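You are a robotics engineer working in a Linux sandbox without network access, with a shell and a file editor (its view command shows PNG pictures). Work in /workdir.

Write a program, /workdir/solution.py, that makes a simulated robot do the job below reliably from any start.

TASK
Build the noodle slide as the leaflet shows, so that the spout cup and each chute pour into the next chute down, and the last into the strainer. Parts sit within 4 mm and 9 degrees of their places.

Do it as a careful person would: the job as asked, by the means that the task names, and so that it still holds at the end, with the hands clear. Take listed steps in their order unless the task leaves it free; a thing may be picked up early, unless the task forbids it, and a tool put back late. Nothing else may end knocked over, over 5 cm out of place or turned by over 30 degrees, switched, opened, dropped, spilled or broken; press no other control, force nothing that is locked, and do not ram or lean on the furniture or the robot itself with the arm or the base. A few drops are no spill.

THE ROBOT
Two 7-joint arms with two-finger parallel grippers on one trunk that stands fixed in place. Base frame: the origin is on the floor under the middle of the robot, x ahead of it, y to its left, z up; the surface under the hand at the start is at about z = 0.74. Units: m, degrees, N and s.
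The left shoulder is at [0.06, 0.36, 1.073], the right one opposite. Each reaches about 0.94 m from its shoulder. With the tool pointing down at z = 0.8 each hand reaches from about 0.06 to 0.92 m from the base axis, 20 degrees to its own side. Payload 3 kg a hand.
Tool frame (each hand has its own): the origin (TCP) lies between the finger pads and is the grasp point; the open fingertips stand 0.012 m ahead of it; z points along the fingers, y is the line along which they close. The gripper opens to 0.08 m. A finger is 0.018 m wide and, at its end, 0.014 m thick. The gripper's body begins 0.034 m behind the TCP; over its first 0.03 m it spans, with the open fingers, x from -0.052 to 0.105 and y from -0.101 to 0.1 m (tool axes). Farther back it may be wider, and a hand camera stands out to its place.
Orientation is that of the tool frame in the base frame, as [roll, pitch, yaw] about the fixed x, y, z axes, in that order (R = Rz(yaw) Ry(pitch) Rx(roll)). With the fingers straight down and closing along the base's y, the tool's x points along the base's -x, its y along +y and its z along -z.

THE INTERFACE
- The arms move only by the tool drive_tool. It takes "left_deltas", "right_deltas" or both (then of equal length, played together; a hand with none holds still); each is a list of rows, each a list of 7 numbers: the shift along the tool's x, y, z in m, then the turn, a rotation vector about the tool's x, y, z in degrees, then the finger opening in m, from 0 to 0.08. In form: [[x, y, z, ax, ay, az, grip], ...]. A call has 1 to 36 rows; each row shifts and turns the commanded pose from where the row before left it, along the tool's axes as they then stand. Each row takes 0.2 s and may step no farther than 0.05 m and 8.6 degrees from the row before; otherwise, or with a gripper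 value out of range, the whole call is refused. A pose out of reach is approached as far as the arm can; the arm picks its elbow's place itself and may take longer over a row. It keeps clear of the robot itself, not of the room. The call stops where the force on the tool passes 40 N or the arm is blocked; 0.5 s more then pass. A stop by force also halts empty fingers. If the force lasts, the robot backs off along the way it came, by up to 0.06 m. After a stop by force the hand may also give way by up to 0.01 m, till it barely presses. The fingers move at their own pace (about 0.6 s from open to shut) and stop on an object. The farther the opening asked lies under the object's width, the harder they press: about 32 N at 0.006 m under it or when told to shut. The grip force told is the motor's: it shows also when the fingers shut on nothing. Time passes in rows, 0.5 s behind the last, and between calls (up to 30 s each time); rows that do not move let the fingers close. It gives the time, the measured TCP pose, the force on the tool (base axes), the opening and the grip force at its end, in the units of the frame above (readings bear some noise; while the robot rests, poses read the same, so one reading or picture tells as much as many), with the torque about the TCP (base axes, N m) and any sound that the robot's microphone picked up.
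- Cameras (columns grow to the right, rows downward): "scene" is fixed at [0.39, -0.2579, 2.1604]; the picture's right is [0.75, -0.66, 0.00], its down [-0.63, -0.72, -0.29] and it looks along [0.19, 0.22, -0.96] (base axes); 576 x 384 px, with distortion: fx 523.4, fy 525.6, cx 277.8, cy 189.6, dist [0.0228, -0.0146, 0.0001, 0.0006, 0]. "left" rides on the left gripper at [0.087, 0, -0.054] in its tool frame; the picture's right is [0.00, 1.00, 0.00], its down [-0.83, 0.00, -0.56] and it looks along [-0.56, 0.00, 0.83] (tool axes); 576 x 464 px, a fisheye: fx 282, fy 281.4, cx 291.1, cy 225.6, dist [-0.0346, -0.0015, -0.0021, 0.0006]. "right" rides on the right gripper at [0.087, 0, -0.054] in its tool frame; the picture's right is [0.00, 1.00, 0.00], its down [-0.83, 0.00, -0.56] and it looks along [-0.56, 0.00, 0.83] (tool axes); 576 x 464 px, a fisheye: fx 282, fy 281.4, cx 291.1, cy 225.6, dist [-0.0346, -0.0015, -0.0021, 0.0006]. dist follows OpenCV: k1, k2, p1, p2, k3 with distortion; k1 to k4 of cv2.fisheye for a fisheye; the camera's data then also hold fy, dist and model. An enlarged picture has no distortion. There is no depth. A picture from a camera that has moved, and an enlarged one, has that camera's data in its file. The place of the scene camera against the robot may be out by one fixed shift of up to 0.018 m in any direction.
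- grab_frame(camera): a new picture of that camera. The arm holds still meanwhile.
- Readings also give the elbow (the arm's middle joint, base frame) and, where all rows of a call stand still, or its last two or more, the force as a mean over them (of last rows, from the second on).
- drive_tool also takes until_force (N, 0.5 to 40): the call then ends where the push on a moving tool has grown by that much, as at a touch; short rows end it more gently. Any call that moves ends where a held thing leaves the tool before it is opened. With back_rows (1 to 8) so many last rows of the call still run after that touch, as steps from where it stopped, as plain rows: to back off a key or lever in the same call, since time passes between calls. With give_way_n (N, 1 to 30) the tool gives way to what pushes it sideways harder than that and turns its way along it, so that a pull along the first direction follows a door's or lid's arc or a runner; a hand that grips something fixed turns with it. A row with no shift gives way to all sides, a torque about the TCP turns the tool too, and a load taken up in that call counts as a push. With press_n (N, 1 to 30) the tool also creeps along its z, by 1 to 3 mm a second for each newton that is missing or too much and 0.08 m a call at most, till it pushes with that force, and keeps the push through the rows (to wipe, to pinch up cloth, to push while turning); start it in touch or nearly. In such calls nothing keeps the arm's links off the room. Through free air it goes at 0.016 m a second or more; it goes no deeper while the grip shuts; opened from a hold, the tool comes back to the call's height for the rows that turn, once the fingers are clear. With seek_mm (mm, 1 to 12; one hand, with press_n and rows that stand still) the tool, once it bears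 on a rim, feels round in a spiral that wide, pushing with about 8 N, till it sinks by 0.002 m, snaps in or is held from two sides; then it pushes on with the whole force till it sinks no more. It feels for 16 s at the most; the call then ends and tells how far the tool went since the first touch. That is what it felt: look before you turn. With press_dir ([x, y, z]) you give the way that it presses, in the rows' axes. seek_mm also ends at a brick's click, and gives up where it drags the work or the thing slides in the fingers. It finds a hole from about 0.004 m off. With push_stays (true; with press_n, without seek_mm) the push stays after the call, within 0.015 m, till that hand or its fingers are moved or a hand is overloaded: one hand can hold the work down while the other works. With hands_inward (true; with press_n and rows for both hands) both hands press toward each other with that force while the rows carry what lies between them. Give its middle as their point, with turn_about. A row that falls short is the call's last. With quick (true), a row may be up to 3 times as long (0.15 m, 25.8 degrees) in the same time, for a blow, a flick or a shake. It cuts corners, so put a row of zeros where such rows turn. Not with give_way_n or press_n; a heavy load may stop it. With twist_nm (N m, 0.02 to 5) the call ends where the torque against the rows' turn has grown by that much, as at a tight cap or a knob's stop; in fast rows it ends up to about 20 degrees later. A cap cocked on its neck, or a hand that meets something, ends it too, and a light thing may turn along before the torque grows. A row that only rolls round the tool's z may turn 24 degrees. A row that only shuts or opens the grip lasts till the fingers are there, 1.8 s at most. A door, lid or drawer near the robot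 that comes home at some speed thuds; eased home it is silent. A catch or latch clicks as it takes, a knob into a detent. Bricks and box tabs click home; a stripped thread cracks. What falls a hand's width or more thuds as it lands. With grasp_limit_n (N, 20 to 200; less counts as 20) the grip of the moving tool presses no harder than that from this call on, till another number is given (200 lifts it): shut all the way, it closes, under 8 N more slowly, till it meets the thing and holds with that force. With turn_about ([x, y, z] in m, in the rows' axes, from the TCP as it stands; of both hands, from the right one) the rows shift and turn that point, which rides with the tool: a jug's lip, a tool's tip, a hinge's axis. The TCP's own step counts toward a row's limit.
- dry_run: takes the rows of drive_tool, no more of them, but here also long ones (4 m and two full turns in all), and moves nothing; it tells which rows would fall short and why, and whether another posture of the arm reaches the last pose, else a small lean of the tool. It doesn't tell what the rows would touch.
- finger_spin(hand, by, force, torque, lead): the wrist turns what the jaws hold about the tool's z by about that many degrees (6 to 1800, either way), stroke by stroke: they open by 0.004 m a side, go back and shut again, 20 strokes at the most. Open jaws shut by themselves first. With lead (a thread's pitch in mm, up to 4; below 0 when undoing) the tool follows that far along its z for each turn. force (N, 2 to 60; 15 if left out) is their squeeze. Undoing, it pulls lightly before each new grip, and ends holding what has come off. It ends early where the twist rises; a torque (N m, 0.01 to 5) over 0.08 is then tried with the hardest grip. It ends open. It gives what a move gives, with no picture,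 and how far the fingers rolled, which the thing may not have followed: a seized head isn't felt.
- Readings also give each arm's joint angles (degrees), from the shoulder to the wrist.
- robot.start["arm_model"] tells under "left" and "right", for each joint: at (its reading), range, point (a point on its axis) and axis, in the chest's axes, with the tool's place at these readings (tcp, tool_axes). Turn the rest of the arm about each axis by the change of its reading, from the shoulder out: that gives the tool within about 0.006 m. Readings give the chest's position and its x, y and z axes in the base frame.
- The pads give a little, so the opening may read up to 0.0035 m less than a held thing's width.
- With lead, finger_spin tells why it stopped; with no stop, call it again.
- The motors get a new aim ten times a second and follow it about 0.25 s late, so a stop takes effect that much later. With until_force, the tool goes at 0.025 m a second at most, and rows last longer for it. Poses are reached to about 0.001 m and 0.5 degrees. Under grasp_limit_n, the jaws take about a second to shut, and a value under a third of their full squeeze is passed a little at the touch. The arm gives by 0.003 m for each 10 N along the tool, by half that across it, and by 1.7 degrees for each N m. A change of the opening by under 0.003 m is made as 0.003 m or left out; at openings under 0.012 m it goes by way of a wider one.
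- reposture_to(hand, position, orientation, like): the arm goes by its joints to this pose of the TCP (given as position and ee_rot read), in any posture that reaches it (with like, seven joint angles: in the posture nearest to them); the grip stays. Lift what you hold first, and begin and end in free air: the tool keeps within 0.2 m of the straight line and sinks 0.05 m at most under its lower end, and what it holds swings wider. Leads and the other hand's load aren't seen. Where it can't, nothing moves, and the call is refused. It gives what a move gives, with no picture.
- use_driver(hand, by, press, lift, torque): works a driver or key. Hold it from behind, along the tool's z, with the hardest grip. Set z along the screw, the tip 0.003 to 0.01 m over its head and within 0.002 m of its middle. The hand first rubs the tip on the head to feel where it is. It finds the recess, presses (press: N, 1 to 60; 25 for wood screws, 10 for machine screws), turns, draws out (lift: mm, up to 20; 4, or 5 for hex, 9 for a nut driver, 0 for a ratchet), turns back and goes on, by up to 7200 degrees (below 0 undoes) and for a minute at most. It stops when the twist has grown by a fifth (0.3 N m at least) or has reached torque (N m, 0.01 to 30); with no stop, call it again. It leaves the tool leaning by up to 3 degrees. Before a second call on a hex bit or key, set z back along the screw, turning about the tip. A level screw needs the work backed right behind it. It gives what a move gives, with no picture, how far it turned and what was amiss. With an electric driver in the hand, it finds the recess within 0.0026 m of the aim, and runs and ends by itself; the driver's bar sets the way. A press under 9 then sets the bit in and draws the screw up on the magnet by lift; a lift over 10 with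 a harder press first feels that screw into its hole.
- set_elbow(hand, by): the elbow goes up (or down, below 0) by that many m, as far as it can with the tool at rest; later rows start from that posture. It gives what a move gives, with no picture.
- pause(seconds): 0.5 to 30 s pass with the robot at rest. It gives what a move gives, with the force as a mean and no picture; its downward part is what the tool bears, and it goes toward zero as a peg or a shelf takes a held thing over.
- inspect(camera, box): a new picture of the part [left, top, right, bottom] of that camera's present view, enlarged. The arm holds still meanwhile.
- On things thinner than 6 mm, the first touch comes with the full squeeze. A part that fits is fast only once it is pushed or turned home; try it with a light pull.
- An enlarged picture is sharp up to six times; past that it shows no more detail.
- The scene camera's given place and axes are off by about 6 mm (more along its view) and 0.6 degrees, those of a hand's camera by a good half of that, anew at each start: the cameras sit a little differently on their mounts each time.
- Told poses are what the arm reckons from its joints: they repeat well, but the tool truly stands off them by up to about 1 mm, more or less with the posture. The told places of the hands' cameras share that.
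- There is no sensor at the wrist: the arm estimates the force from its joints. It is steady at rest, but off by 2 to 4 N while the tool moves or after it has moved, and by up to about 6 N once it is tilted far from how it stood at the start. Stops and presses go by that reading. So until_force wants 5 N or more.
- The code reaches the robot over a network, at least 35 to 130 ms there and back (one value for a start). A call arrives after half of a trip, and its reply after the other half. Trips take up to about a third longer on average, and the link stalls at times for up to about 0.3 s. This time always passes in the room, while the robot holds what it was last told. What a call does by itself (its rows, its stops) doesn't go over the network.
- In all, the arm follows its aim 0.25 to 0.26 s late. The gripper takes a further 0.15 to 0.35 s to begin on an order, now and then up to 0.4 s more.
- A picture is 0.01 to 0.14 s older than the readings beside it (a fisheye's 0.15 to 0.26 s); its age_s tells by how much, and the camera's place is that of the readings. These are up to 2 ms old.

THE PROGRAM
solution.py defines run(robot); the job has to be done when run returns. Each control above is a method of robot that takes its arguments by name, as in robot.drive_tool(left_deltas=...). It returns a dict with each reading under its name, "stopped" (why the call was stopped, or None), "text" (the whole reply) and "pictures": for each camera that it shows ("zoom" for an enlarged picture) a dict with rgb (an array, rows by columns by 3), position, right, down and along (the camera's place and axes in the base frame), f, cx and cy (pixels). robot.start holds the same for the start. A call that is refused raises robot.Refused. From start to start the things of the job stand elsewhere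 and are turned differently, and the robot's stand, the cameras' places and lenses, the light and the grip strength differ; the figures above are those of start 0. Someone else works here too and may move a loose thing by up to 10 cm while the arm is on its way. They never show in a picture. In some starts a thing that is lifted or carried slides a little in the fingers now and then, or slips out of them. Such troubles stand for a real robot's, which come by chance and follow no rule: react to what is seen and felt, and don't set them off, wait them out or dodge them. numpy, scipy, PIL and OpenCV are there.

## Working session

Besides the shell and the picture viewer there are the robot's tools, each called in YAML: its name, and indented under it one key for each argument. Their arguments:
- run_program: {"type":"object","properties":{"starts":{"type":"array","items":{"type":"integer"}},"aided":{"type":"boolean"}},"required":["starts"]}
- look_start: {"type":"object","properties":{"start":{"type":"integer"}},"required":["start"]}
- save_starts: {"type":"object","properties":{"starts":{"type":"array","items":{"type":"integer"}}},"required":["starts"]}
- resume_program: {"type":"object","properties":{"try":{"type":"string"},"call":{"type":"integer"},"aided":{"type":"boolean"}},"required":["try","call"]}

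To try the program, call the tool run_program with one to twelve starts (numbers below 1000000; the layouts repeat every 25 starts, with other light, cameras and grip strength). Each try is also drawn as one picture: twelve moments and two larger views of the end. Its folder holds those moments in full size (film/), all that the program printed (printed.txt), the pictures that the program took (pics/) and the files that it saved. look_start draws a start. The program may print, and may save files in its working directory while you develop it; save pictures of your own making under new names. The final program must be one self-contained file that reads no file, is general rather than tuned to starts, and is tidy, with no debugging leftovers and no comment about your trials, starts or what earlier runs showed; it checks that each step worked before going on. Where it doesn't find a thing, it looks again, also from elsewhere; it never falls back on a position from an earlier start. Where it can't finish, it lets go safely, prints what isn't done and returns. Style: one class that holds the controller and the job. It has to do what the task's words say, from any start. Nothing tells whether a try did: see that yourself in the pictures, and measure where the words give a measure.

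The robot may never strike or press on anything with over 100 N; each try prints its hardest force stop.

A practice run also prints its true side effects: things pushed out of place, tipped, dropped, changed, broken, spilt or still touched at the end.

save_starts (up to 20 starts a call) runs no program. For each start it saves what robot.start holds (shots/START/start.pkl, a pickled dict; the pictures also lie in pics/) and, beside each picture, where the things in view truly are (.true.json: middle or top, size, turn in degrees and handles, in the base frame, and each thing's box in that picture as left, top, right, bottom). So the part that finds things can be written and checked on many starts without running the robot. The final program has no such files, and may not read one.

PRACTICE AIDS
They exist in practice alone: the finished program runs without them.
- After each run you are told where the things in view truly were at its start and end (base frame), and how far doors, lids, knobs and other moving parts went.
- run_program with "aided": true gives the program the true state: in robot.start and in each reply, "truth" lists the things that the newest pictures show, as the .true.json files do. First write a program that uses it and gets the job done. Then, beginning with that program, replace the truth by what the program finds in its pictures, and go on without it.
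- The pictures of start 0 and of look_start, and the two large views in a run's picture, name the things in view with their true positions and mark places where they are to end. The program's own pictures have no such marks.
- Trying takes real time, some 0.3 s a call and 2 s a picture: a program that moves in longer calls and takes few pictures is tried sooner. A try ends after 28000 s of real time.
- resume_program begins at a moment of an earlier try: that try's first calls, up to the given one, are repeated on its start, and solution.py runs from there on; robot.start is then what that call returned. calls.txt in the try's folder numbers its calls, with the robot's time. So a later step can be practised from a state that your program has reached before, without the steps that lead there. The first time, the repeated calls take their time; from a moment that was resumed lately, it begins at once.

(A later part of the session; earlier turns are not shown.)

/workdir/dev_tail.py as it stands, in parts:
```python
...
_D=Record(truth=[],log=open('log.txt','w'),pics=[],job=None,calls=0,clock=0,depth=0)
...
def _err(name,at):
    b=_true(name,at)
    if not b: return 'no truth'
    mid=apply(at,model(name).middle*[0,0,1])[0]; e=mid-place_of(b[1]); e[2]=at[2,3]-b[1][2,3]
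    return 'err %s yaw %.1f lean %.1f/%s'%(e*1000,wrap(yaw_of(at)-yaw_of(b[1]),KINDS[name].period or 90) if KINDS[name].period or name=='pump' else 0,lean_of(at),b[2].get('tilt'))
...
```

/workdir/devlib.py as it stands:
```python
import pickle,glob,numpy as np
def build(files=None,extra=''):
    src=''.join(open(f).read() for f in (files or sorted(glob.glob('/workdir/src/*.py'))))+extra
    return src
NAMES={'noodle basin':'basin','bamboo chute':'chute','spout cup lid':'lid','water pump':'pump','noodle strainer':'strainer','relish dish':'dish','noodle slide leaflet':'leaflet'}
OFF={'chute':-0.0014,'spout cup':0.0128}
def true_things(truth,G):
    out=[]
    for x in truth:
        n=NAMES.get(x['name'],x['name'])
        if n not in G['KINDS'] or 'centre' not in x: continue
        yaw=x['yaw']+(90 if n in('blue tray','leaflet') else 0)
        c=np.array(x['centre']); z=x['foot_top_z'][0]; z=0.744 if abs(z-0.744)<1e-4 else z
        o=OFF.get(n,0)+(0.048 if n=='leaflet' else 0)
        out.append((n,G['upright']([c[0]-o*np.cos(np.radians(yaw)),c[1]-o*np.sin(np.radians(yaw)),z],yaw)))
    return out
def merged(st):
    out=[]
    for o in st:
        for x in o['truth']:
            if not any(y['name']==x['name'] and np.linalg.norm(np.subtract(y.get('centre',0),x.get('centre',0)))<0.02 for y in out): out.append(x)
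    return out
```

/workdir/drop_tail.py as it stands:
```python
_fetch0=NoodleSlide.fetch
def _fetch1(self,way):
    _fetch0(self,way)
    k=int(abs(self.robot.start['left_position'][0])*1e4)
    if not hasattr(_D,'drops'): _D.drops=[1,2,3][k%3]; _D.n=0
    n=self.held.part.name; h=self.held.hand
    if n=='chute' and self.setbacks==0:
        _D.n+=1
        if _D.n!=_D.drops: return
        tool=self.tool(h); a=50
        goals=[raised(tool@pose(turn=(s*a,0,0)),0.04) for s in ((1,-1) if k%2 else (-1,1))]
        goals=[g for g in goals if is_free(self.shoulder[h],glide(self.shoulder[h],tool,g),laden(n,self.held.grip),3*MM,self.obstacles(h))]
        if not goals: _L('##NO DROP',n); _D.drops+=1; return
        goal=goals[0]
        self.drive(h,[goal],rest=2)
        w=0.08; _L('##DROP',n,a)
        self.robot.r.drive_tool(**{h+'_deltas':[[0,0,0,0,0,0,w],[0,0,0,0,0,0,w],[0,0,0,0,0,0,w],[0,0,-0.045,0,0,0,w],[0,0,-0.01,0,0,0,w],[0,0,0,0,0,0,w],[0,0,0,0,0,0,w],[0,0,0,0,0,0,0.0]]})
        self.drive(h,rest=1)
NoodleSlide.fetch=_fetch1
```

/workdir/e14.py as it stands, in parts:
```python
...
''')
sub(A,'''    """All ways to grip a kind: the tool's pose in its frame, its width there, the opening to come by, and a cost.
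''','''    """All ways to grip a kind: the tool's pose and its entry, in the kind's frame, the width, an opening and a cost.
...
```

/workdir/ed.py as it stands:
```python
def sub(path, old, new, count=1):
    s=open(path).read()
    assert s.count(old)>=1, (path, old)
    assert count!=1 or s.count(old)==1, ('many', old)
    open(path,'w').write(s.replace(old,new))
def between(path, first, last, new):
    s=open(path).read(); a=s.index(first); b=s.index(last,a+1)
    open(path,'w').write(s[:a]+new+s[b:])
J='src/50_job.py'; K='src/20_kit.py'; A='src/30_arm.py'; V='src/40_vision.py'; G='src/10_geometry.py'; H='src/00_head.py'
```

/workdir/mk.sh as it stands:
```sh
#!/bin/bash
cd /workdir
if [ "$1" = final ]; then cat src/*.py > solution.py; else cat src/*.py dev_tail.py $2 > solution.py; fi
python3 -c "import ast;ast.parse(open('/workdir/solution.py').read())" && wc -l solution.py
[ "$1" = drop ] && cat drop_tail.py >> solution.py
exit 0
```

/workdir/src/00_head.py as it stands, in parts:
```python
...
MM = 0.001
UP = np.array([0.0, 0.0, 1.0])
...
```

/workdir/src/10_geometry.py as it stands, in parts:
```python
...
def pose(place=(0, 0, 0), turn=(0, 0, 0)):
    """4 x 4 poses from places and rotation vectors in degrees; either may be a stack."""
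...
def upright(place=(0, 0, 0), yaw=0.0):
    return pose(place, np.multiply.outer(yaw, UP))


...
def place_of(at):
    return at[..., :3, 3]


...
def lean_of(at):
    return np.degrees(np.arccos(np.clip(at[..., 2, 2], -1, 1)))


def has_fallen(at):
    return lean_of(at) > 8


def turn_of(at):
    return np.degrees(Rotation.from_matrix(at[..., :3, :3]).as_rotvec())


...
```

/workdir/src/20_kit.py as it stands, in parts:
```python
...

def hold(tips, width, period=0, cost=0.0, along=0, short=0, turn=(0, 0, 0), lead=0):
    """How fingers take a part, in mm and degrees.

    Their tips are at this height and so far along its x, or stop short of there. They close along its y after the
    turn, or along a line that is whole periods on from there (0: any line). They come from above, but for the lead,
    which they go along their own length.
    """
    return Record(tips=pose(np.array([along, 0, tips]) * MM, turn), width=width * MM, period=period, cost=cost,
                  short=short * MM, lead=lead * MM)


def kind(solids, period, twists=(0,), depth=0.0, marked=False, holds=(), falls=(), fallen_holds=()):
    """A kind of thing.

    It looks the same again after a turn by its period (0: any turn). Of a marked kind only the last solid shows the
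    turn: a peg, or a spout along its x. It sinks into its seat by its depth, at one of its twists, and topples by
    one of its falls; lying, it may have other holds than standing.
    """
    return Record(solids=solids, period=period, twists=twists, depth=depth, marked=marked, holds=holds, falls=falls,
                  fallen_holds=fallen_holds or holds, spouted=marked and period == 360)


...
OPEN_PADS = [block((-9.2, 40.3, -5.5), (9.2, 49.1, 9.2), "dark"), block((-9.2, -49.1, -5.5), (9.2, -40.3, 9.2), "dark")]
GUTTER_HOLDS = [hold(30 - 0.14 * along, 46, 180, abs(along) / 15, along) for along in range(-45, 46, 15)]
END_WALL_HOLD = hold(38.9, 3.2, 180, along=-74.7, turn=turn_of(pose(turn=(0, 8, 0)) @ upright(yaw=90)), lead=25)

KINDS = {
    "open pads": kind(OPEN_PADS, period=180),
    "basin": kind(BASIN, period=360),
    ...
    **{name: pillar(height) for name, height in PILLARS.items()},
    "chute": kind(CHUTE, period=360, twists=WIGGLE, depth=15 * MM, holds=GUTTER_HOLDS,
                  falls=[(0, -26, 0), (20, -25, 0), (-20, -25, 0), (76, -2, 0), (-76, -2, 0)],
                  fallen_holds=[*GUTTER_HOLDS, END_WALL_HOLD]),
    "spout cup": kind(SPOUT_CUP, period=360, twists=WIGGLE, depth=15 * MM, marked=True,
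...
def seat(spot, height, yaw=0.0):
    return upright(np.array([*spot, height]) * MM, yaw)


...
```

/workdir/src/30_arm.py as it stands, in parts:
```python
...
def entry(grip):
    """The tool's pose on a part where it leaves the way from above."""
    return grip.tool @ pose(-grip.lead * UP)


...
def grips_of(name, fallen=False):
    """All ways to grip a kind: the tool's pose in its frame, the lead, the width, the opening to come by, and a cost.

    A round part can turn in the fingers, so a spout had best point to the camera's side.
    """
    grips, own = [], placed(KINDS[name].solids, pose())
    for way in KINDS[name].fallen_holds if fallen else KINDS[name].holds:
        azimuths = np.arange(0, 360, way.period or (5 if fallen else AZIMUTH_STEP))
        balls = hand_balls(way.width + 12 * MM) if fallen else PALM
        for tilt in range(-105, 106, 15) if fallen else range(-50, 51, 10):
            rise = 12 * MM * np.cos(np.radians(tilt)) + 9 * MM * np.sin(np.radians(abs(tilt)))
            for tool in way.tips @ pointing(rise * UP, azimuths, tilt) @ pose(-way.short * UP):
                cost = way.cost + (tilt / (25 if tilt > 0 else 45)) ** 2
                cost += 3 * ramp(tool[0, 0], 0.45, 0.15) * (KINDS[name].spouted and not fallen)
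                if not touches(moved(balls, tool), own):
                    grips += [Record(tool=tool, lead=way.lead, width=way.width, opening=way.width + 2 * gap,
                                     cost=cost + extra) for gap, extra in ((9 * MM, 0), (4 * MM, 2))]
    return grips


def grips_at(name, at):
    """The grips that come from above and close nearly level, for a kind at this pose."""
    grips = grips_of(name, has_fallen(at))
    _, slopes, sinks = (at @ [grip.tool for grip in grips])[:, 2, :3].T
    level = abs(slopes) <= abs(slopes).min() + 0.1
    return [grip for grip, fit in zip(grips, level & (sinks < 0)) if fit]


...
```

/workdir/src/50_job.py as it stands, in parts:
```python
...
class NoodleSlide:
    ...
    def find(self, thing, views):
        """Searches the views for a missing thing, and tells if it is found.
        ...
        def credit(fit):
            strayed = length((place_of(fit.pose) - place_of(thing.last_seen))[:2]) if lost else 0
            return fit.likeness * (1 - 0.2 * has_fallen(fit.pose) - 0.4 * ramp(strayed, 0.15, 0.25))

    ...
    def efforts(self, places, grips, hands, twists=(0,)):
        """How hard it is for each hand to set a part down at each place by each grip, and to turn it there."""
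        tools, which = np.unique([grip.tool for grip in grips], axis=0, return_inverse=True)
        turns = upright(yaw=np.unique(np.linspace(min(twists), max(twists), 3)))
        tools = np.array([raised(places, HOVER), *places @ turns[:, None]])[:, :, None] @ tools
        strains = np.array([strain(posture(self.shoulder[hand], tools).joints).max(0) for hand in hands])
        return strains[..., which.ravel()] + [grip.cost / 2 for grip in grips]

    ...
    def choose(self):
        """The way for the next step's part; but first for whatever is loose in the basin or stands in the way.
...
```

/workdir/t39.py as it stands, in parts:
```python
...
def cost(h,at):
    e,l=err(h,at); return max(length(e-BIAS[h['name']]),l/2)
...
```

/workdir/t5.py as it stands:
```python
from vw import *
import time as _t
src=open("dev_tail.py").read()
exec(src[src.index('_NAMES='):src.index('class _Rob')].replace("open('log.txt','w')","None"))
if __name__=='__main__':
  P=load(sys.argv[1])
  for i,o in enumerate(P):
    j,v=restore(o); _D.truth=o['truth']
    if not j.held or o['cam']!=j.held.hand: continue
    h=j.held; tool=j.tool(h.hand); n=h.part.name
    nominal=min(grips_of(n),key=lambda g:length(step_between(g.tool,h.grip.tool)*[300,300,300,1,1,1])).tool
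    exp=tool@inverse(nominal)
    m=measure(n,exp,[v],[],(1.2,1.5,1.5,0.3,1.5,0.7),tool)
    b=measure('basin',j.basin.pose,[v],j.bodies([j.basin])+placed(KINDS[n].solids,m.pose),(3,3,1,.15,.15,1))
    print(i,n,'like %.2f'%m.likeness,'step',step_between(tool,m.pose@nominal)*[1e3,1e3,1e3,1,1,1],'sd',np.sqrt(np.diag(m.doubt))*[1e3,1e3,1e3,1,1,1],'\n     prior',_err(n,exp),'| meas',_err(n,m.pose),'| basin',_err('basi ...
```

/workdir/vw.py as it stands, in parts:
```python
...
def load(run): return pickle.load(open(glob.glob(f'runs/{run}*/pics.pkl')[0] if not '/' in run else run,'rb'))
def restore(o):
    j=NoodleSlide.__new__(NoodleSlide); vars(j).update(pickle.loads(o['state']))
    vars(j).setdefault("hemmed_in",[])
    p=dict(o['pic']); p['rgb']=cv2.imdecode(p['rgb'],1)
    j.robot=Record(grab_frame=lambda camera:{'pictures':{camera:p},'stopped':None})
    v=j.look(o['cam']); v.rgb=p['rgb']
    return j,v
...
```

run_program:
  starts: [375,376,377,379]
  aided: true

```text
start 375: the program ran to its end; ended at 812 s after 301 calls; force stops 0; side effects: none; picture: runs/050_start375/film.png
truly, at the start (base frame, m): noodle basin middle [0.765, 0.031, 0.756], turned -92.0 degrees; shortest pillar middle [0.724, 0.475, 0.769], turned 2.0 degrees; short pillar middle [0.668, 0.473, 0.793], turned 2.0 degrees; tall pillar middle [0.612, 0.47, 0.818], turned 2.0 degrees; tallest pillar middle [0.556, 0.468, 0.836], turned 2.0 degrees; bamboo chute middle [0.648, 0.251, 0.77], turned 2.0 degrees; bamboo chute middle [0.644, 0.327, 0.77], turned 2.0 degrees; bamboo chute middle [0.641, 0.403, 0.77], turned 2.0 degrees; spout cup middle [0.802, -0.202, 0.775], turned -128.0 degrees; spout cup lid middle [0.684, -0.308, 0.756], turned 176.0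 degrees; water pump middle [0.804, -0.319, 0.771], turned 115.0 degrees; noodle strainer middle [0.69, -0.225, 0.764], turned 180.0 degrees; relish dish middle [0.568, -0.222, 0.757], turned 70.0 degrees; relish dish middle [0.577, -0.347, 0.757], turned 42.0 degrees; cream tray middle [0.645, 0.357, 0.747], turned 2.0 degrees; blue tray middle [0.695, -0.27, 0.747], turned -90.0 degrees
truly, at the end (base frame, m): noodle basin middle [0.623, 0.011, 0.756], turned -92.0 degrees; shortest pillar middle [0.547, -0.025, 0.777], turned -91.0 degrees; short pillar middle [0.679, 0.421, 0.757], turned 46.0 degrees; tall pillar middle [0.628, -0.203, 0.818], turned -175.0 degrees; tallest pillar middle [0.68, -0.222, 0.836], turned 53.0 degrees; bamboo chute middle [0.546, -0.027, 0.813], turned 88.0 degrees; bamboo chute middle [0.704, 0.486, 0.774], turned 122.0 degrees; bamboo chute middle [0.597, 0.245, 0.77], turned -4.0 degrees; spout cup middle [0.802, -0.202, 0.775], turned -128.0 degrees; spout cup lid middle [0.684, -0.308, 0.756], turned 176.0 degrees; water pump middle [0.63, 0.121, 0.78], turned 88.0 degrees; noodle strainer middle [0.56, 0.072, 0.766], turned -177.0 degrees; relish dish middle [0.636, 0.049, 0.777], turned -168.0 degrees; relish dish middle [0.618, -0.014, 0.777], turned 46.0 degrees; cream tray middle [0.645, 0.357, 0.747], turned 2.0 degrees; blue tray middle [0.695, -0.27, 0.747], turned -90.0 degrees
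Trouble: the chute slipped out of the fingers.
Trouble: the chute isn't where it was.
Trouble: the chute isn't to be seen.
Trouble: the chute isn't where it was.
Trouble: the chute didn't sink into its place.
Trouble: the short pillar isn't where it was.
Trouble: the grip has to be planned anew.
Trouble: there is no way to bring the short pillar to its seat.
Not done: short pillar, chute, tall pillar, chute, tallest pillar, spout cup, lid
VERDICT ['short pillar 503mm -42/90', 'chute 109mm -90/0', 'tall pillar 216mm 7/0']

start 376: the program ran to its end; ended at 419 s after 182 calls; force stops 0; side effects: none; picture: runs/050_start376/film.png
truly, at the start (base frame, m): noodle basin middle [0.758, 0.06, 0.756], turned -91.0 degrees; shortest pillar middle [0.747, 0.532, 0.769], turned -5.0 degrees; short pillar middle [0.691, 0.537, 0.793], turned -5.0 degrees; tall pillar middle [0.636, 0.542, 0.818], turned -5.0 degrees; tallest pillar middle [0.58, 0.547, 0.836], turned -5.0 degrees; bamboo chute middle [0.641, 0.32, 0.77], turned -5.0 degrees; bamboo chute middle [0.648, 0.395, 0.77], turned -5.0 degrees; bamboo chute middle [0.655, 0.471, 0.77], turned -5.0 degrees; spout cup middle [0.88, -0.243, 0.771], turned -5.0 degrees; spout cup lid middle [0.708, -0.258, 0.756], turned 152.0 degrees; water pump middle [0.793, -0.251, 0.771], turned 160.0 degrees; noodle strainer middle [0.694, -0.151, 0.764], turned -126.0 degrees; relish dish middle [0.59, -0.14, 0.757], turned -159.0 degrees; relish dish middle [0.62, -0.262, 0.757], turned -34.0 degrees; blue tray middle [0.695, -0.22, 0.747], turned -90.0 degrees; cream tray middle [0.653, 0.425, 0.747], turned -5.0 degrees
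truly, at the end (base frame, m): noodle basin middle [0.622, 0.059, 0.756], turned -91.0 degrees; short pillar middle [0.629, -0.031, 0.801], turned -90.0 degrees; tall pillar middle [0.688, 0.053, 0.826], turned -91.0 degrees; tallest pillar middle [0.592, -0.176, 0.836], turned -30.0 degrees; bamboo chute middle [0.548, 0.021, 0.813], turned 89.0 degrees; bamboo chute middle [0.631, -0.031, 0.862], turned 179.0 degrees; bamboo chute middle [0.651, 0.506, 0.764], turned 4.0 degrees; spout cup middle [0.88, -0.243, 0.771], turned -5.0 degrees; spout cup lid middle [0.708, -0.258, 0.756], turned 152.0 degrees; water pump middle [0.628, 0.169, 0.78], turned 179.0 degrees; noodle strainer middle [0.56, 0.118, 0.766], turned -124.0 degrees; relish dish middle [0.635, 0.097, 0.777], turned 112.0 degrees; relish dish middle [0.618, 0.033, 0.777], turned -96.0 degrees; cream tray middle [0.653, 0.425, 0.747], turned -5.0 degrees; blue tray middle [0.695, -0.22, 0.747], turned -90.0 degrees; yellow t-shirt middle [0.885, -0.458, 0.772], its own corners (two of the hem, then the upper outer ends) [[0.879, -0.379, 0.741], [0.888, -0.452, 0.741], [0.786, -0.507, 0.741], [0.961, -0.404, 0.741]], the middle of its top edge [0.861, -0.542, 0.745], 20% lying open
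Trouble: the chute slipped out of the fingers.
Trouble: the grip has to be planned anew.
Trouble: there is no way to bring the chute to its seat.
Not done: chute, tallest pillar, spout cup, lid
VERDICT ['chute 113mm -90/0', 'tallest pillar 353mm -29/0', 'spout cup 478mm 86/0']

start 377: the program ran to its end; ended at 602 s after 266 calls; force stops 0; side effects: none; picture: runs/050_start377/film.png
truly, at the start (base frame, m): noodle basin middle [0.767, 0.012, 0.756], turned -87.0 degrees; shortest pillar middle [0.73, 0.473, 0.769], turned 3.0 degrees; short pillar middle [0.674, 0.471, 0.793], turned 3.0 degrees; tall pillar middle [0.618, 0.468, 0.818], turned 3.0 degrees; tallest pillar middle [0.562, 0.466, 0.836], turned 3.0 degrees; bamboo chute middle [0.654, 0.249, 0.77], turned 3.0 degrees; bamboo chute middle [0.651, 0.324, 0.77], turned 3.0 degrees; bamboo chute middle [0.647, 0.4, 0.77], turned 3.0 degrees; spout cup middle [0.819, -0.221, 0.775], turned -52.0 degrees; spout cup lid middle [0.726, -0.326, 0.756], turned 91.0 degrees; water pump middle [0.816, -0.342, 0.771], turned -56.0 degrees; noodle strainer middle [0.65, -0.212, 0.764], turned -27.0 degrees; relish dish middle [0.567, -0.231, 0.757], turned 93.0 degrees; relish dish middle [0.616, -0.322, 0.757], turned -177.0 degrees; blue tray middle [0.695, -0.27, 0.747], turned -90.0 degrees; cream tray middle [0.651, 0.355, 0.747], turned 3.0 degrees
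truly, at the end (base frame, m): noodle basin middle [0.631, 0.011, 0.756], turned -87.0 degrees; shortest pillar middle [0.558, -0.03, 0.777], turned -87.0 degrees; short pillar middle [0.643, -0.078, 0.801], turned -87.0 degrees; tall pillar middle [0.698, 0.01, 0.826], turned -87.0 degrees; tallest pillar middle [0.692, 0.119, 0.844], turned -87.0 degrees; bamboo chute middle [0.558, -0.032, 0.813], turned 93.0 degrees; bamboo chute middle [0.645, -0.078, 0.862], turned -177.0 degrees; bamboo chute middle [0.698, 0.011, 0.911], turned -87.0 degrees; spout cup middle [0.693, 0.106, 0.953], turned -88.0 degrees; spout cup lid middle [0.693, 0.12, 0.989], turned -6.0 degrees; water pump middle [0.63, 0.121, 0.779], turned -91.0 degrees; noodle strainer middle [0.565, 0.066, 0.766], turned -12.0 degrees; relish dish middle [0.641, 0.05, 0.777], turned 47.0 degrees; relish dish middle [0.628, -0.015, 0.777], turned 165.0 degrees; blue tray middle [0.695, -0.27, 0.747], turned -90.0 degrees; cream tray middle [0.651, 0.355, 0.747], turned 3.0 degrees
Trouble: the chute slipped out of the fingers.
Trouble: the way down has to be planned anew.
Trouble: the tallest pillar slipped out of the fingers.
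Trouble: the spout cup slipped out of the fingers.
The noodle slide is built.
VERDICT ok

start 379: the program ran to its end; ended at 504 s after 201 calls; force stops 0; side effects: none; picture: runs/050_start379/film.png
truly, at the start (base frame, m): noodle basin middle [0.741, -0.075, 0.756], turned -87.0 degrees; shortest pillar middle [0.739, 0.365, 0.769], turned 0.0 degrees; short pillar middle [0.683, 0.365, 0.793], turned 0.0 degrees; tall pillar middle [0.627, 0.365, 0.818], turned 0.0 degrees; tallest pillar middle [0.571, 0.365, 0.836], turned 0.0 degrees; bamboo chute middle [0.653, 0.144, 0.77], turned 0.0 degrees; bamboo chute middle [0.653, 0.22, 0.77], turned 0.0 degrees; bamboo chute middle [0.653, 0.296, 0.77], turned 0.0 degrees; spout cup middle [0.798, -0.324, 0.775], turned 167.0 degrees; spout cup lid middle [0.661, -0.446, 0.756], turned -96.0 degrees; water pump middle [0.769, -0.454, 0.771], turned 103.0 degrees; noodle strainer middle [0.673, -0.288, 0.764], turned 113.0 degrees; relish dish middle [0.595, -0.325, 0.757], turned 180.0 degrees; relish dish middle [0.595, -0.415, 0.757], turned 180.0 degrees; cream tray middle [0.655, 0.25, 0.747], turned 0.0 degrees; blue tray middle [0.695, -0.37, 0.747], turned -90.0 degrees
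truly, at the end (base frame, m): noodle basin middle [0.642, -0.075, 0.756], turned -87.0 degrees; short pillar middle [0.655, -0.165, 0.802], turned -177.0 degrees; tall pillar middle [0.593, -0.34, 0.818], turned -100.0 degrees; tallest pillar middle [0.631, -0.302, 0.836], turned -175.0 degrees; bamboo chute middle [0.65, 0.174, 0.77], turned 0.0 degrees; bamboo chute middle [0.654, 0.22, 0.77], turned 0.0 degrees; bamboo chute middle [0.57, -0.118, 0.813], turned 93.0 degrees; spout cup middle [0.798, -0.324, 0.775], turned 167.0 degrees; spout cup lid middle [0.661, -0.446, 0.756], turned -96.0 degrees; water pump middle [0.64, 0.035, 0.78], turned -90.0 degrees; noodle strainer middle [0.576, -0.021, 0.766], turned 29.0 degrees; relish dish middle [0.653, -0.037, 0.777], turned 93.0 degrees; relish dish middle [0.639, -0.102, 0.777], turned 87.0 degrees; blue tray middle [0.695, -0.37, 0.747], turned -90.0 degrees; cream tray middle [0.655, 0.25, 0.747], turned 0.0 degrees; yellow t-shirt middle [0.885, -0.608, 0.772], its own corners (two of the hem, then the upper outer ends) [[0.879, -0.529, 0.741], [0.888, -0.602, 0.741], [0.786, -0.657, 0.741], [0.961, -0.554, 0.741]], the middle of its top edge [0.861, -0.692, 0.745], 20% lying open
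Trouble: the dish isn't where it was.
Trouble: the chute slipped out of the fingers.
Trouble: the grip has to be planned anew.
Trouble: there is no way to bring the chute to its seat.
Not done: chute, tall pillar, chute, tallest pillar, spout cup, lid
VERDICT ['chute 109mm -90/0', 'tall pillar 288mm -13/0', 'chute 174mm -180/0']
```

```bash
cd /workdir && for s in 376 379 377; do echo == $s; grep -A400 "##DROP" runs/050_start$s/log.txt | grep "DROP\|!!\| find \|plan \|plan_cl\|RAISES\|lower\|check_held\|fetch" | grep -v "deliver RAISES\|plan None" | uniq -f4 | head -22 | cut -c1-165; done
```

```text
== 376
 156  314.1   419  ##DROP chute 50
 157  318.3   423  !!MOVED bamboo chute [  -6.   24. -102.] to [0.651, 0.506, 0.764] yaw -5.0 4.0 tilt 79 foot 0.734 [('right', [0.6784, -0.3701, 1.1206]), ('left', 
 162  332.2   444   find ('chute', ([0.654, 0.48, 0.761], 'err [-0.2 -1.3 26.7] yaw 0.6 lean 79.7/79')) cpu 3.4
 162  332.2   448  plan_clearing tallest pillar cpu 1.9
 164  345.3   461  fetch RAISES RuntimeError('the grip has to be planned anew')
 164  345.3   465  plan_clearing tallest pillar cpu 2.9
 169  357.9   481  fetch w 11.2 err [ 0.   0.5 -0.3] yaw 0.3 lean 0.2/0 cpu 0.2
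 171  363.5   494   check_held err [-0.3 -0.5  0.5] yaw 0.5 lean 0.4/0 cpu 0.1
 173  366.5   499   lower twist 0 gap 0.6 err [ 0.1 -0.8 -0.3] yaw 1.2 lean 0.1/0 cpu 0.0
 179  382.6   523   find ('tallest pillar', ([0.592, -0.176, 0.744], 'err [ 0.  -0.2  0. ] yaw 0.3 lean 0.0/0')) cpu 1.6
 179  382.6   524  plan_clearing RAISES RuntimeError('there is no way to bring the chute to its seat')
== 379
 114  241.6   305  ##DROP chute 50
 115  245.5   309  !!MOVED bamboo chute [ -4. -49.   0.] to [0.649, 0.171, 0.77] yaw 0.0 0.0 tilt 0 foot 0.744 [('right', [0.682, -0.5199, 1.1195]), ('left', [0.6552
 121  265.2   329   find ('chute', ([0.65, 0.171, 0.744], 'err [-0.8  0.3  0. ] yaw -0.3 lean 0.0/0')) cpu 3.4
 121  265.2   336  plan chute left final=True effort 5.3 tilt -30 open 64/46 along 45 cpu 2.2
 127  292.5   363  fetch w 45.0 err [ 0.6 -0.7  0.6] yaw -0.1 lean 0.1/0 cpu 0.4
 127  292.5   363   plan chute left final=True effort 3.1 tilt -30 open 64/46 along 44 cpu 0.1
 128  295.1   366   !!MOVED bamboo chute [ -3. -59.   2.] to [0.646, 0.112, 0.772] yaw 0.0 6.0 tilt 51 foot 0.735 [('right', [0.6776, -0.5205, 1.1188]), ('left', [0.
 134  311.6   389   find ('chute', ([0.645, 0.131, 0.757], 'err [ 0.5 -0.6 21.8] yaw 0.2 lean 50.5/51')) cpu 3.4
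 134  311.6   390  plan chute right final=False effort 6.0 tilt -31 open 21/3 along -73 cpu 1.2
 139  326.0   406   !!MOVED bamboo chute [-3. -3.  2.] to [0.643, 0.109, 0.774] yaw 6.0 5.0 tilt 50 foot 0.737 [('right', [0.5736, 0.0846, 0.7913]), ('left', [0.6793
 140  326.9   408  fetch w 2.9 err [-0.4  1.9 19.3] yaw -0.3 lean 51.1/50 cpu 0.3
 140  326.9   410   plan chute right final=False effort 6.6 tilt -31 open 21/3 along -73 cpu 1.1
 142  332.8   423   check_held err [ 0.3 -0.7 -0.4] yaw 0.4 lean 2.0/1 cpu 0.1
 144  335.7   429   lower twist 0 gap -1.5 err [-0.3  0.1  0.5] yaw 0.5 lean 0.1/1 cpu 0.0
 149  348.4   449   find ('chute', ([0.722, -0.39, 0.744], 'err [-0.7 -1.1  0. ] yaw 1.1 lean 5.1/0')) cpu 3.4
 149  348.4   449  plan chute right final=True effort 0.1 tilt 0 open 64/46 along 0 cpu 0.1
 155  365.5   470  fetch w 44.3 err [-0.7 -1.2 -0.3] yaw 0.6 lean 5.0/0 cpu 0.3
 155  365.5   470   plan chute right final=True effort 1.5 tilt 0 open 64/46 along -0 cpu 0.1
 157  370.3   481   check_held err [ 0.3 -0.2  1.9] yaw -0.1 lean 1.2/5 cpu 0.1
 159  373.7   487   lower twist 0 gap 0.4 err [-0.3 -0.4  1.2] yaw -0.2 lean 0.0/4 cpu 0.0
 161  375.7   492  plan short pillar left final=True effort 0.1 tilt -10 open 30/12 along 0 cpu 0.5
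 164  382.5   502  fetch RAISES RuntimeError('the grip has to be planned anew')
== 377
```

```bash
cd /workdir && grep -A700 "##DROP" runs/050_start375/log.txt | grep "DROP\|!!\| find \|plan \|plan_cl\|RAISES\|lower\|check_held\|fetch\|exam" | grep -v "deliver RAISES\|plan None" | uniq -f4 | head -75 | cut -c1-165
```

```text
 115  244.2   321  ##DROP chute 50
 116  248.3   324  !!MOVED bamboo chute [ -8. -47.   4.] to [0.636, 0.28, 0.774] yaw 2.0 2.0 tilt 26 foot 0.715 [('right', [0.6811, -0.4183, 1.1209]), ('left', [0.65
 121  262.0   342   find ('chute', ([0.648, 0.295, 0.752], 'err [ -8.6 -40.7   7.8] yaw 2.7 lean 32.7/0')) cpu 3.6
 121  262.0   343  plan chute left final=False effort 6.0 tilt 15 open 64/46 along 0 cpu 1.5
 123  274.6   356     exam chute like 0.24 share 1.00 step [ 0.1  0.6 -1.   3.2 -0.3 -0.1] err [ -8.1 -41.1   7.3] yaw 2.5 lean 35.0/0
 125  280.5   362   !!MOVED bamboo chute [-1. -4.  2.] to [0.644, 0.323, 0.772] yaw -4.0 2.0 tilt 5 foot 0.739 [('right', [0.6811, -0.4182, 1.121]), ('left', [0.6309
 126  281.6   364   !!MOVED bamboo chute [ 0.  0. 50.] to [0.634, 0.28, 0.826] yaw 1.0 1.0 tilt 29 foot 0.765 [('right', [0.6813, -0.4182, 1.1208]), ('left', [0.6305
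 126  281.6   364  fetch w 44.4 err [ -6.5 -32.5  20.1] yaw -6.6 lean 34.7/13 cpu 0.4
 126  281.6   366   plan chute left final=False effort 5.7 tilt 15 open 64/46 along 0 cpu 1.2
 127  285.6   371   !!SLID bamboo chute [-10.2  28.8 -26.3] tilt 9 z 0.796
 127  285.6   371   !!MOVED bamboo chute [-15.  -7. -27.] to [0.619, 0.273, 0.799] yaw 1.0 12.0 tilt 42 foot 0.737 [('right', [0.6812, -0.4183, 1.1209]), ('left', [0
 129  286.8   375   check_held err [-0.7  0.5  2.9] yaw -0.6 lean 8.5/9 cpu 0.2
 130  294.2   385   !!MOVED bamboo chute [ 30.  77. 311.] to [0.671, 0.48, 1.081] yaw 2.0 176.0 tilt 36 foot 1.036 [('right', [0.6812, -0.4181, 1.1209]), ('left', [0
 134  302.1   402   find ('chute', False) cpu 0.2
 138  313.4   430   find ('chute', False) cpu 5.3
 142  325.8   458   find ('chute', False) cpu 6.0
 146  338.4   488   find ('chute', False) cpu 7.1
 146  338.4   488  look_for RAISES RuntimeError("the chute isn't to be seen")
 150  351.0   511   find ('chute', False) cpu 0.2
 154  360.1   535   find ('chute', False) cpu 4.7
 158  376.2   563   find ('chute', False) cpu 6.2
 162  389.4   589   find ('chute', False) cpu 7.1
 162  389.4   589  look_for RAISES RuntimeError("the chute isn't to be seen")
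 166  403.5   613   find ('chute', False) cpu 0.2
 170  414.0   633   find ('chute', False) cpu 4.2
 171  426.3   645   !!MOVED short pillar [  4. -62. -36.] to [0.672, 0.411, 0.757] yaw 2.0 45.0 tilt 90 foot 0.739 [('right', [0.6317, -0.2416, 0.9859]), ('left', [0
 171  426.3   645   !!MOVED bamboo chute [63. 83.  4.] to [0.704, 0.486, 0.774] yaw 2.0 122.0 tilt 30 foot 0.712 [('right', [0.6317, -0.2416, 0.9859]), ('left', [0.6
 171  426.3   645   !!MOVED bamboo chute [-2. -8.  0.] to [0.639, 0.395, 0.77] yaw 2.0 -36.0 tilt 0 foot 0.744 [('right', [0.6317, -0.2416, 0.9859]), ('left', [0.681
 175  431.4   659   find ('chute', False) cpu 5.4
 179  443.0   682   find ('chute', False) cpu 7.4
 179  443.0   682  look_for RAISES RuntimeError("the chute isn't to be seen")
 183  455.0   700   find ('chute', ([0.708, 0.502, 0.755], 'err [ 1.4  0.6 42.9] yaw 0.9 lean 35.3/30')) cpu 3.0
 184  462.9   711   plan chute left final=False effort 9.0 tilt 16 open 64/46 along 1 cpu 0.7
 186  467.1   717   check_held err [-0.2 -0.2  0.6] yaw -0.8 lean 1.2/3 cpu 0.1
 188  470.5   721   lower twist 0 gap -0.9 err [-0.3  0.2  1.4] yaw -0.2 lean 0.1/3 cpu 0.0
 194  485.6   740   find ('chute', ([0.687, 0.278, 0.744], 'err [ 2.  -0.3  0. ] yaw 1.3 lean 7.0/0')) cpu 3.1
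 194  485.6   740  plan chute left final=True effort 1.8 tilt 0 open 64/46 along 0 cpu 0.1
 197  496.4   749  fetch RAISES RuntimeError("the chute isn't where it was")
 201  505.1   762   find ('chute', ([0.641, 0.394, 0.744], 'err [-0.5 -0.3  0. ] yaw 0.4 lean 0.0/0')) cpu 3.1
 201  505.1   762  plan chute left final=True effort 1.7 tilt -20 open 64/46 along -15 cpu 0.2
 203  513.9   769     exam chute like 0.23 share 1.00 step [ 0.7 -0.2 -0.2 -0.   0.1 -0.1] err [ 1.8  0.5 -0.2] yaw 1.2 lean 7.0/0
 206  520.7   775  fetch w 44.5 err [1.6 0.7 0.2] yaw 1.5 lean 6.8/0 cpu 0.3
 206  520.7   776   plan chute left final=True effort 3.7 tilt -20 open 64/46 along -15 cpu 0.1
 208  524.3   781   check_held err [1.4 0.6 3.2] yaw 0.6 lean 1.5/7 cpu 0.1
 215  533.0   792   lower RAISES RuntimeError("the chute didn't sink into its place")
 223  564.6   831   plan chute left final=False effort 8.0 tilt -21 open 64/46 along -16 cpu 0.8
 225  568.5   837   check_held err [-0.7  2.3  3.8] yaw 1.0 lean 1.4/8 cpu 0.1
 231  587.1   868   find ('short pillar', False) cpu 0.3
 236  600.1   888   find ('short pillar', ([0.632, 0.451, 0.756], 'err [-2.2  6.2 17.3] yaw 44.4 lean 93.4/90')) cpu 2.1
 237  608.7   898   plan chute left final=False effort 5.8 tilt -20 open 64/46 along -17 cpu 0.9
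 239  612.6   905   check_held err [-0.3  1.8  2.2] yaw 0.6 lean 0.2/7 cpu 0.1
 241  616.0   910   lower twist 0 gap 0.3 err [-0.2  2.1  2.4] yaw 0.7 lean 0.1/7 cpu 0.0
 242  617.8   912   !!MOVED bamboo chute [ 0. -2. -2.] to [0.713, 0.261, 0.77] yaw -176.0 -175.0 tilt 0 foot 0.744 [('right', [0.681, -0.4192, 1.1201]), ('left', [0.
 246  628.2   927   find ('chute', ([0.712, 0.262, 0.744], 'err [0.  1.3 0. ] yaw -0.2 lean 0.0/0')) cpu 3.1
 246  628.2   927  plan chute left final=True effort 1.1 tilt -10 open 64/46 along 15 cpu 0.2
 248  636.8   935     exam chute like 0.28 share 1.00 step [ 0.5  0.5 -0.1  0.  -0.   0.2] err [-0.4  0.8 -0.1] yaw -0.1 lean 0.0/0
 251  643.4   942  fetch w 44.7 err [-0.2  0.9  0.2] yaw 0.1 lean 0.0/0 cpu 0.3
 251  643.4   942   plan chute left final=True effort 1.2 tilt -10 open 64/46 along 15 cpu 0.1
 253  647.8   949   check_held err [0.6 0.8 0.6] yaw 0.3 lean 0.2/0 cpu 0.1
 255  651.4   953   lower twist 0 gap 0.1 err [0.4 1.1 0.1] yaw 0.4 lean 0.1/0 cpu 0.0
 257  653.5   963  plan_clearing tall pillar cpu 1.1
 259  663.7   971     exam tall pillar like 0.49 share 1.00 step [ 0.  -0.2  0.  -0.1  0.  -2.5] err [-0.2  0.6  0. ] yaw -0.3 lean 0.1/0
 262  669.8   976  fetch w 11.1 err [ 0.   0.  -0.1] yaw -0.1 lean 0.3/0 cpu 0.3
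 264  677.6   986   check_held err [0.1 0.6 0.5] yaw -0.0 lean 0.3/0 cpu 0.1
 266  680.7   989   lower twist 0 gap -0.7 err [-0.2 -0.   0.8] yaw -0.2 lean 0.2/0 cpu 0.0
 267  682.7   994  plan_clearing chute cpu 0.8
 270  692.8  1002     exam chute like 0.29 share 1.00 step [ 0.1  0.5  0.  -0.  -0.  -0.3] err [-0.1  0.1  0. ] yaw 0.0 lean 0.0/0
 272  698.5  1007   !!MOVED short pillar [7. 8. 0.] to [0.679, 0.42, 0.757] yaw 46.0 46.0 tilt 90 foot 0.741 [('right', [0.681, -0.4191, 1.1199]), ('left', [0.6405, 
 273  699.6  1008  fetch w 44.4 err [0.7 0.3 0.3] yaw 0.2 lean 0.3/0 cpu 0.4
 275  702.4  1013   check_held err [-0.5  0.4  0.1] yaw 0.3 lean 0.3/0 cpu 0.1
 277  705.7  1017   lower twist 0 gap -0.1 err [-0.1  1.   0.2] yaw -0.3 lean 0.1/0 cpu 0.0
 278  707.7  1021  plan short pillar left final=False effort 25.9 tilt 75 open 34/26 along -13 cpu 3.1
 281  714.7  1028     exam short pillar like 0.59 share 0.94 step [ 0.5 10.9  5.4  2.2 -5.5 15.4] err [ 0.5  1.1 14. ] yaw -8.3 lean 88.1/90
 281  714.7  1028  fetch RAISES RuntimeError('the grip has to be planned anew')
 281  714.7  1038  plan_clearing tallest pillar cpu 6.7
```

```bash
cd /workdir && cat > e16.py <<'E'
from ed import *
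between(K,"def hold(","def kind(",'''def hold(tips, width, period=0, cost=0.0, along=0, short=0, turn=(0, 0, 0), pinch=False):
    """How fingers take a part, in mm and degrees.

    Their tips are at this height and so far along its x, or stop short of there. They close along its y after the
    turn, or along a line that is whole periods on from there (0: any line). To pinch a thin wall they have to come
    in along their own length, and they then can't twist the part into its seat.
    """
    return Record(tips=pose(np.array([along, 0, tips]) * MM, turn), width=width * MM, period=period, cost=cost,
                  short=short * MM, pinch=pinch)


''')
between(K,"GUTTER_HOLDS =","\nKINDS = {",'''CHUTE_HOLDS = [
    *(hold(30 - 0.14 * along, 46, 180, abs(along) / 15, along) for along in range(-45, 46, 15)),
    hold(38.9, 3.2, 180, cost=10, along=-74.7, turn=turn_of(pose(turn=(0, 8, 0)) @ upright(yaw=90)), pinch=True)]
''')
sub(K,"holds=GUTTER_HOLDS,","holds=CHUTE_HOLDS,")
sub(K,"fallen_holds=[*GUTTER_HOLDS, END_WALL_HOLD]","fallen_holds=[*CHUTE_HOLDS, hold(-6, 30.4, 180, cost=10, turn=(0, 0, 90))]")
sub(A,"Record(tool=tool, lead=way.lead, width","Record(tool=tool, pinch=way.pinch, width")
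sub(A,"the tool's pose in its frame, the lead, the width, the opening to come by, and a cost.","the tool's pose in its frame, its width there, the opening to come by, and a cost.")
sub(A,"grip.tool @ pose(-grip.lead * UP)","grip.tool @ pose(-25 * MM * grip.pinch * UP)")
sub(A,"abs(slopes).min() + 0.1\n","abs(slopes).min() + 0.15\n")
sub(J,"+ [grip.cost / 2 for grip in grips]","+ [np.inf if grip.pinch and any(twists) else grip.cost / 2 for grip in grips]")
sub(J,"(1 - 0.2 * has_fallen(fit.pose) - 0.4","(1 - 0.2 * (lean_of(fit.pose) > 2) - 0.4")
E
python3 e16.py && ./mk.sh && awk 'length>120' src/*.py; cat >> vw.py <<'E'
E
cat > t59.py <<'E'
from t5 import *
import vw; from t5 import _D,_true,_err
for run in ('050_start376','050_start379'):
    P=load(run); j=restore(P[-1])[0]; j.held=None
    for _ in range(4):
        t0=time.time()
        try: w=j.choose()
        except RuntimeError as e: print(run,e); break
        print(run,w.part.name,w.hand,place_of(w.part.pose),'->',place_of(w.end),'lean %.0f w %.0f effort %.1f %.1fs'%(lean_of(w.end),1000*w.grip.width,w.effort,time.time()-t0)); w.part.pose=w.end; w.part.shifts+=1
        if getattr(w,'final',0): break
import re
for run,call in (('050_start379',149),('050_start375',194),('050_start375',201)):
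    P=load(run); idx=[i for i,o in enumerate(P) if call-4<=o['call']<=call]; js=[restore(P[i]) for i in idx]; j=js[-1][0]; _D.truth=P[idx[-1]]['truth']
    part=[p for p in j.parts if p.pose is None][0]; got=[]; ex=examine
    def e2(n,at,v,o):
        m=ex(n,at,v,o); got.append(m); return m
    vw.examine=e2; j.find(part,[v for _,v in js]); vw.examine=ex
    print(run,idx,_err('chute',part.pose),[('%.2f'%m.likeness,round(lean_of(m.pose))) for m in sorted(got,key=lambda m:-m.likeness)[:6]])
E
python3 t59.py
```

```text
1893 solution.pyTraceback (most recent call last):
  File "/workdir/t59.py", line 7, in <module>
    try: w=j.choose()
           ~~~~~~~~^^
  File "<string>", line 1625, in choose
  File "<string>", line 1625, in <lambda>
TypeError: 'NoneType' object is not subscriptable
```

```bash
cd /workdir; ls; cat t59.py; cat mk.sh; wc -l src/*
```

```text
C.pkl
H0.pkl
H1.pkl
R_held.npy
R_held.pkl
R_seated.npy
R_seated.pkl
X1.pkl
X2.pkl
body.py
colours.py
dev_tail.py
devlib.py
dims.py
drop_tail.py
e1.py
e10.py
e11.py
e12.py
e13.py
e14.py
e15.py
e16.py
e2.py
e3.py
e4.py
e5.py
e6.py
e7.py
e8.py
e9.py
ed.py
exp.py
fit1.py
fit2.py
inj_tail.py
lg.sh
lib0.py
mk.sh
montage.py
p1.py
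pics
r1.txt
r2.txt
r3.txt
refit.py
runs
shots
showstore.py
solution.py
src
src_old7
src_old8
src_old9
start0
t1.py
t10.py
t11.py
t12.py
t13.py
t14.py
t15.py
t16.py
t17.py
t18.py
t19.py
t2.py
t20.py
t21.py
t22.py
t23.py
t24.py
t25.py
t26.py
t27.py
t28.py
t29.py
t3.py
t30.py
t31.py
t32.py
t33.py
t34.py
t35.py
t36.py
t37.py
t38.py
t39.py
t4.py
t40.py
t41.py
t42.py
t43.py
t44.py
t45.py
t46.py
t47.py
t48.py
t49.py
t5.py
t50.py
t51.py
t52.py
t53.py
t54.py
t55.py
t56.py
t57.py
t58.py
t59.py
t6.py
t7.py
t8.py
t8b.py
t8c.py
t9.py
tools.py
tplan.py
tplan0.py
truths.py
v
vw.py
from t5 import *
import vw; from t5 import _D,_true,_err
for run in ('050_start376','050_start379'):
    P=load(run); j=restore(P[-1])[0]; j.held=None
    for _ in range(4):
        t0=time.time()
        try: w=j.choose()
        except RuntimeError as e: print(run,e); break
        print(run,w.part.name,w.hand,place_of(w.part.pose),'->',place_of(w.end),'lean %.0f w %.0f effort %.1f %.1fs'%(lean_of(w.end),1000*w.grip.width,w.effort,time.time()-t0)); w.part.pose=w.end; w.part.shifts+=1
        if getattr(w,'final',0): break
import re
for run,call in (('050_start379',149),('050_start375',194),('050_start375',201)):
    P=load(run); idx=[i for i,o in enumerate(P) if call-4<=o['call']<=call]; js=[restore(P[i]) for i in idx]; j=js[-1][0]; _D.truth=P[idx[-1]]['truth']
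    part=[p for p in j.parts if p.pose is None][0]; got=[]; ex=examine
    def e2(n,at,v,o):
        m=ex(n,at,v,o); got.append(m); return m
    vw.examine=e2; j.find(part,[v for _,v in js]); vw.examine=ex
    print(run,idx,_err('chute',part.pose),[('%.2f'%m.likeness,round(lean_of(m.pose))) for m in sorted(got,key=lambda m:-m.likeness)[:6]])
#!/bin/bash
cd /workdir
if [ "$1" = final ]; then cat src/*.py > solution.py; else cat src/*.py dev_tail.py $2 > solution.py; fi
python3 -c "import ast;ast.parse(open('/workdir/solution.py').read())" && wc -l solution.py
[ "$1" = drop ] && cat drop_tail.py >> solution.py
exit 0
   26 src/00_head.py
  253 src/10_geometry.py
  143 src/20_kit.py
  181 src/30_arm.py
  395 src/40_vision.py
  782 src/50_job.py
 1780 total
```

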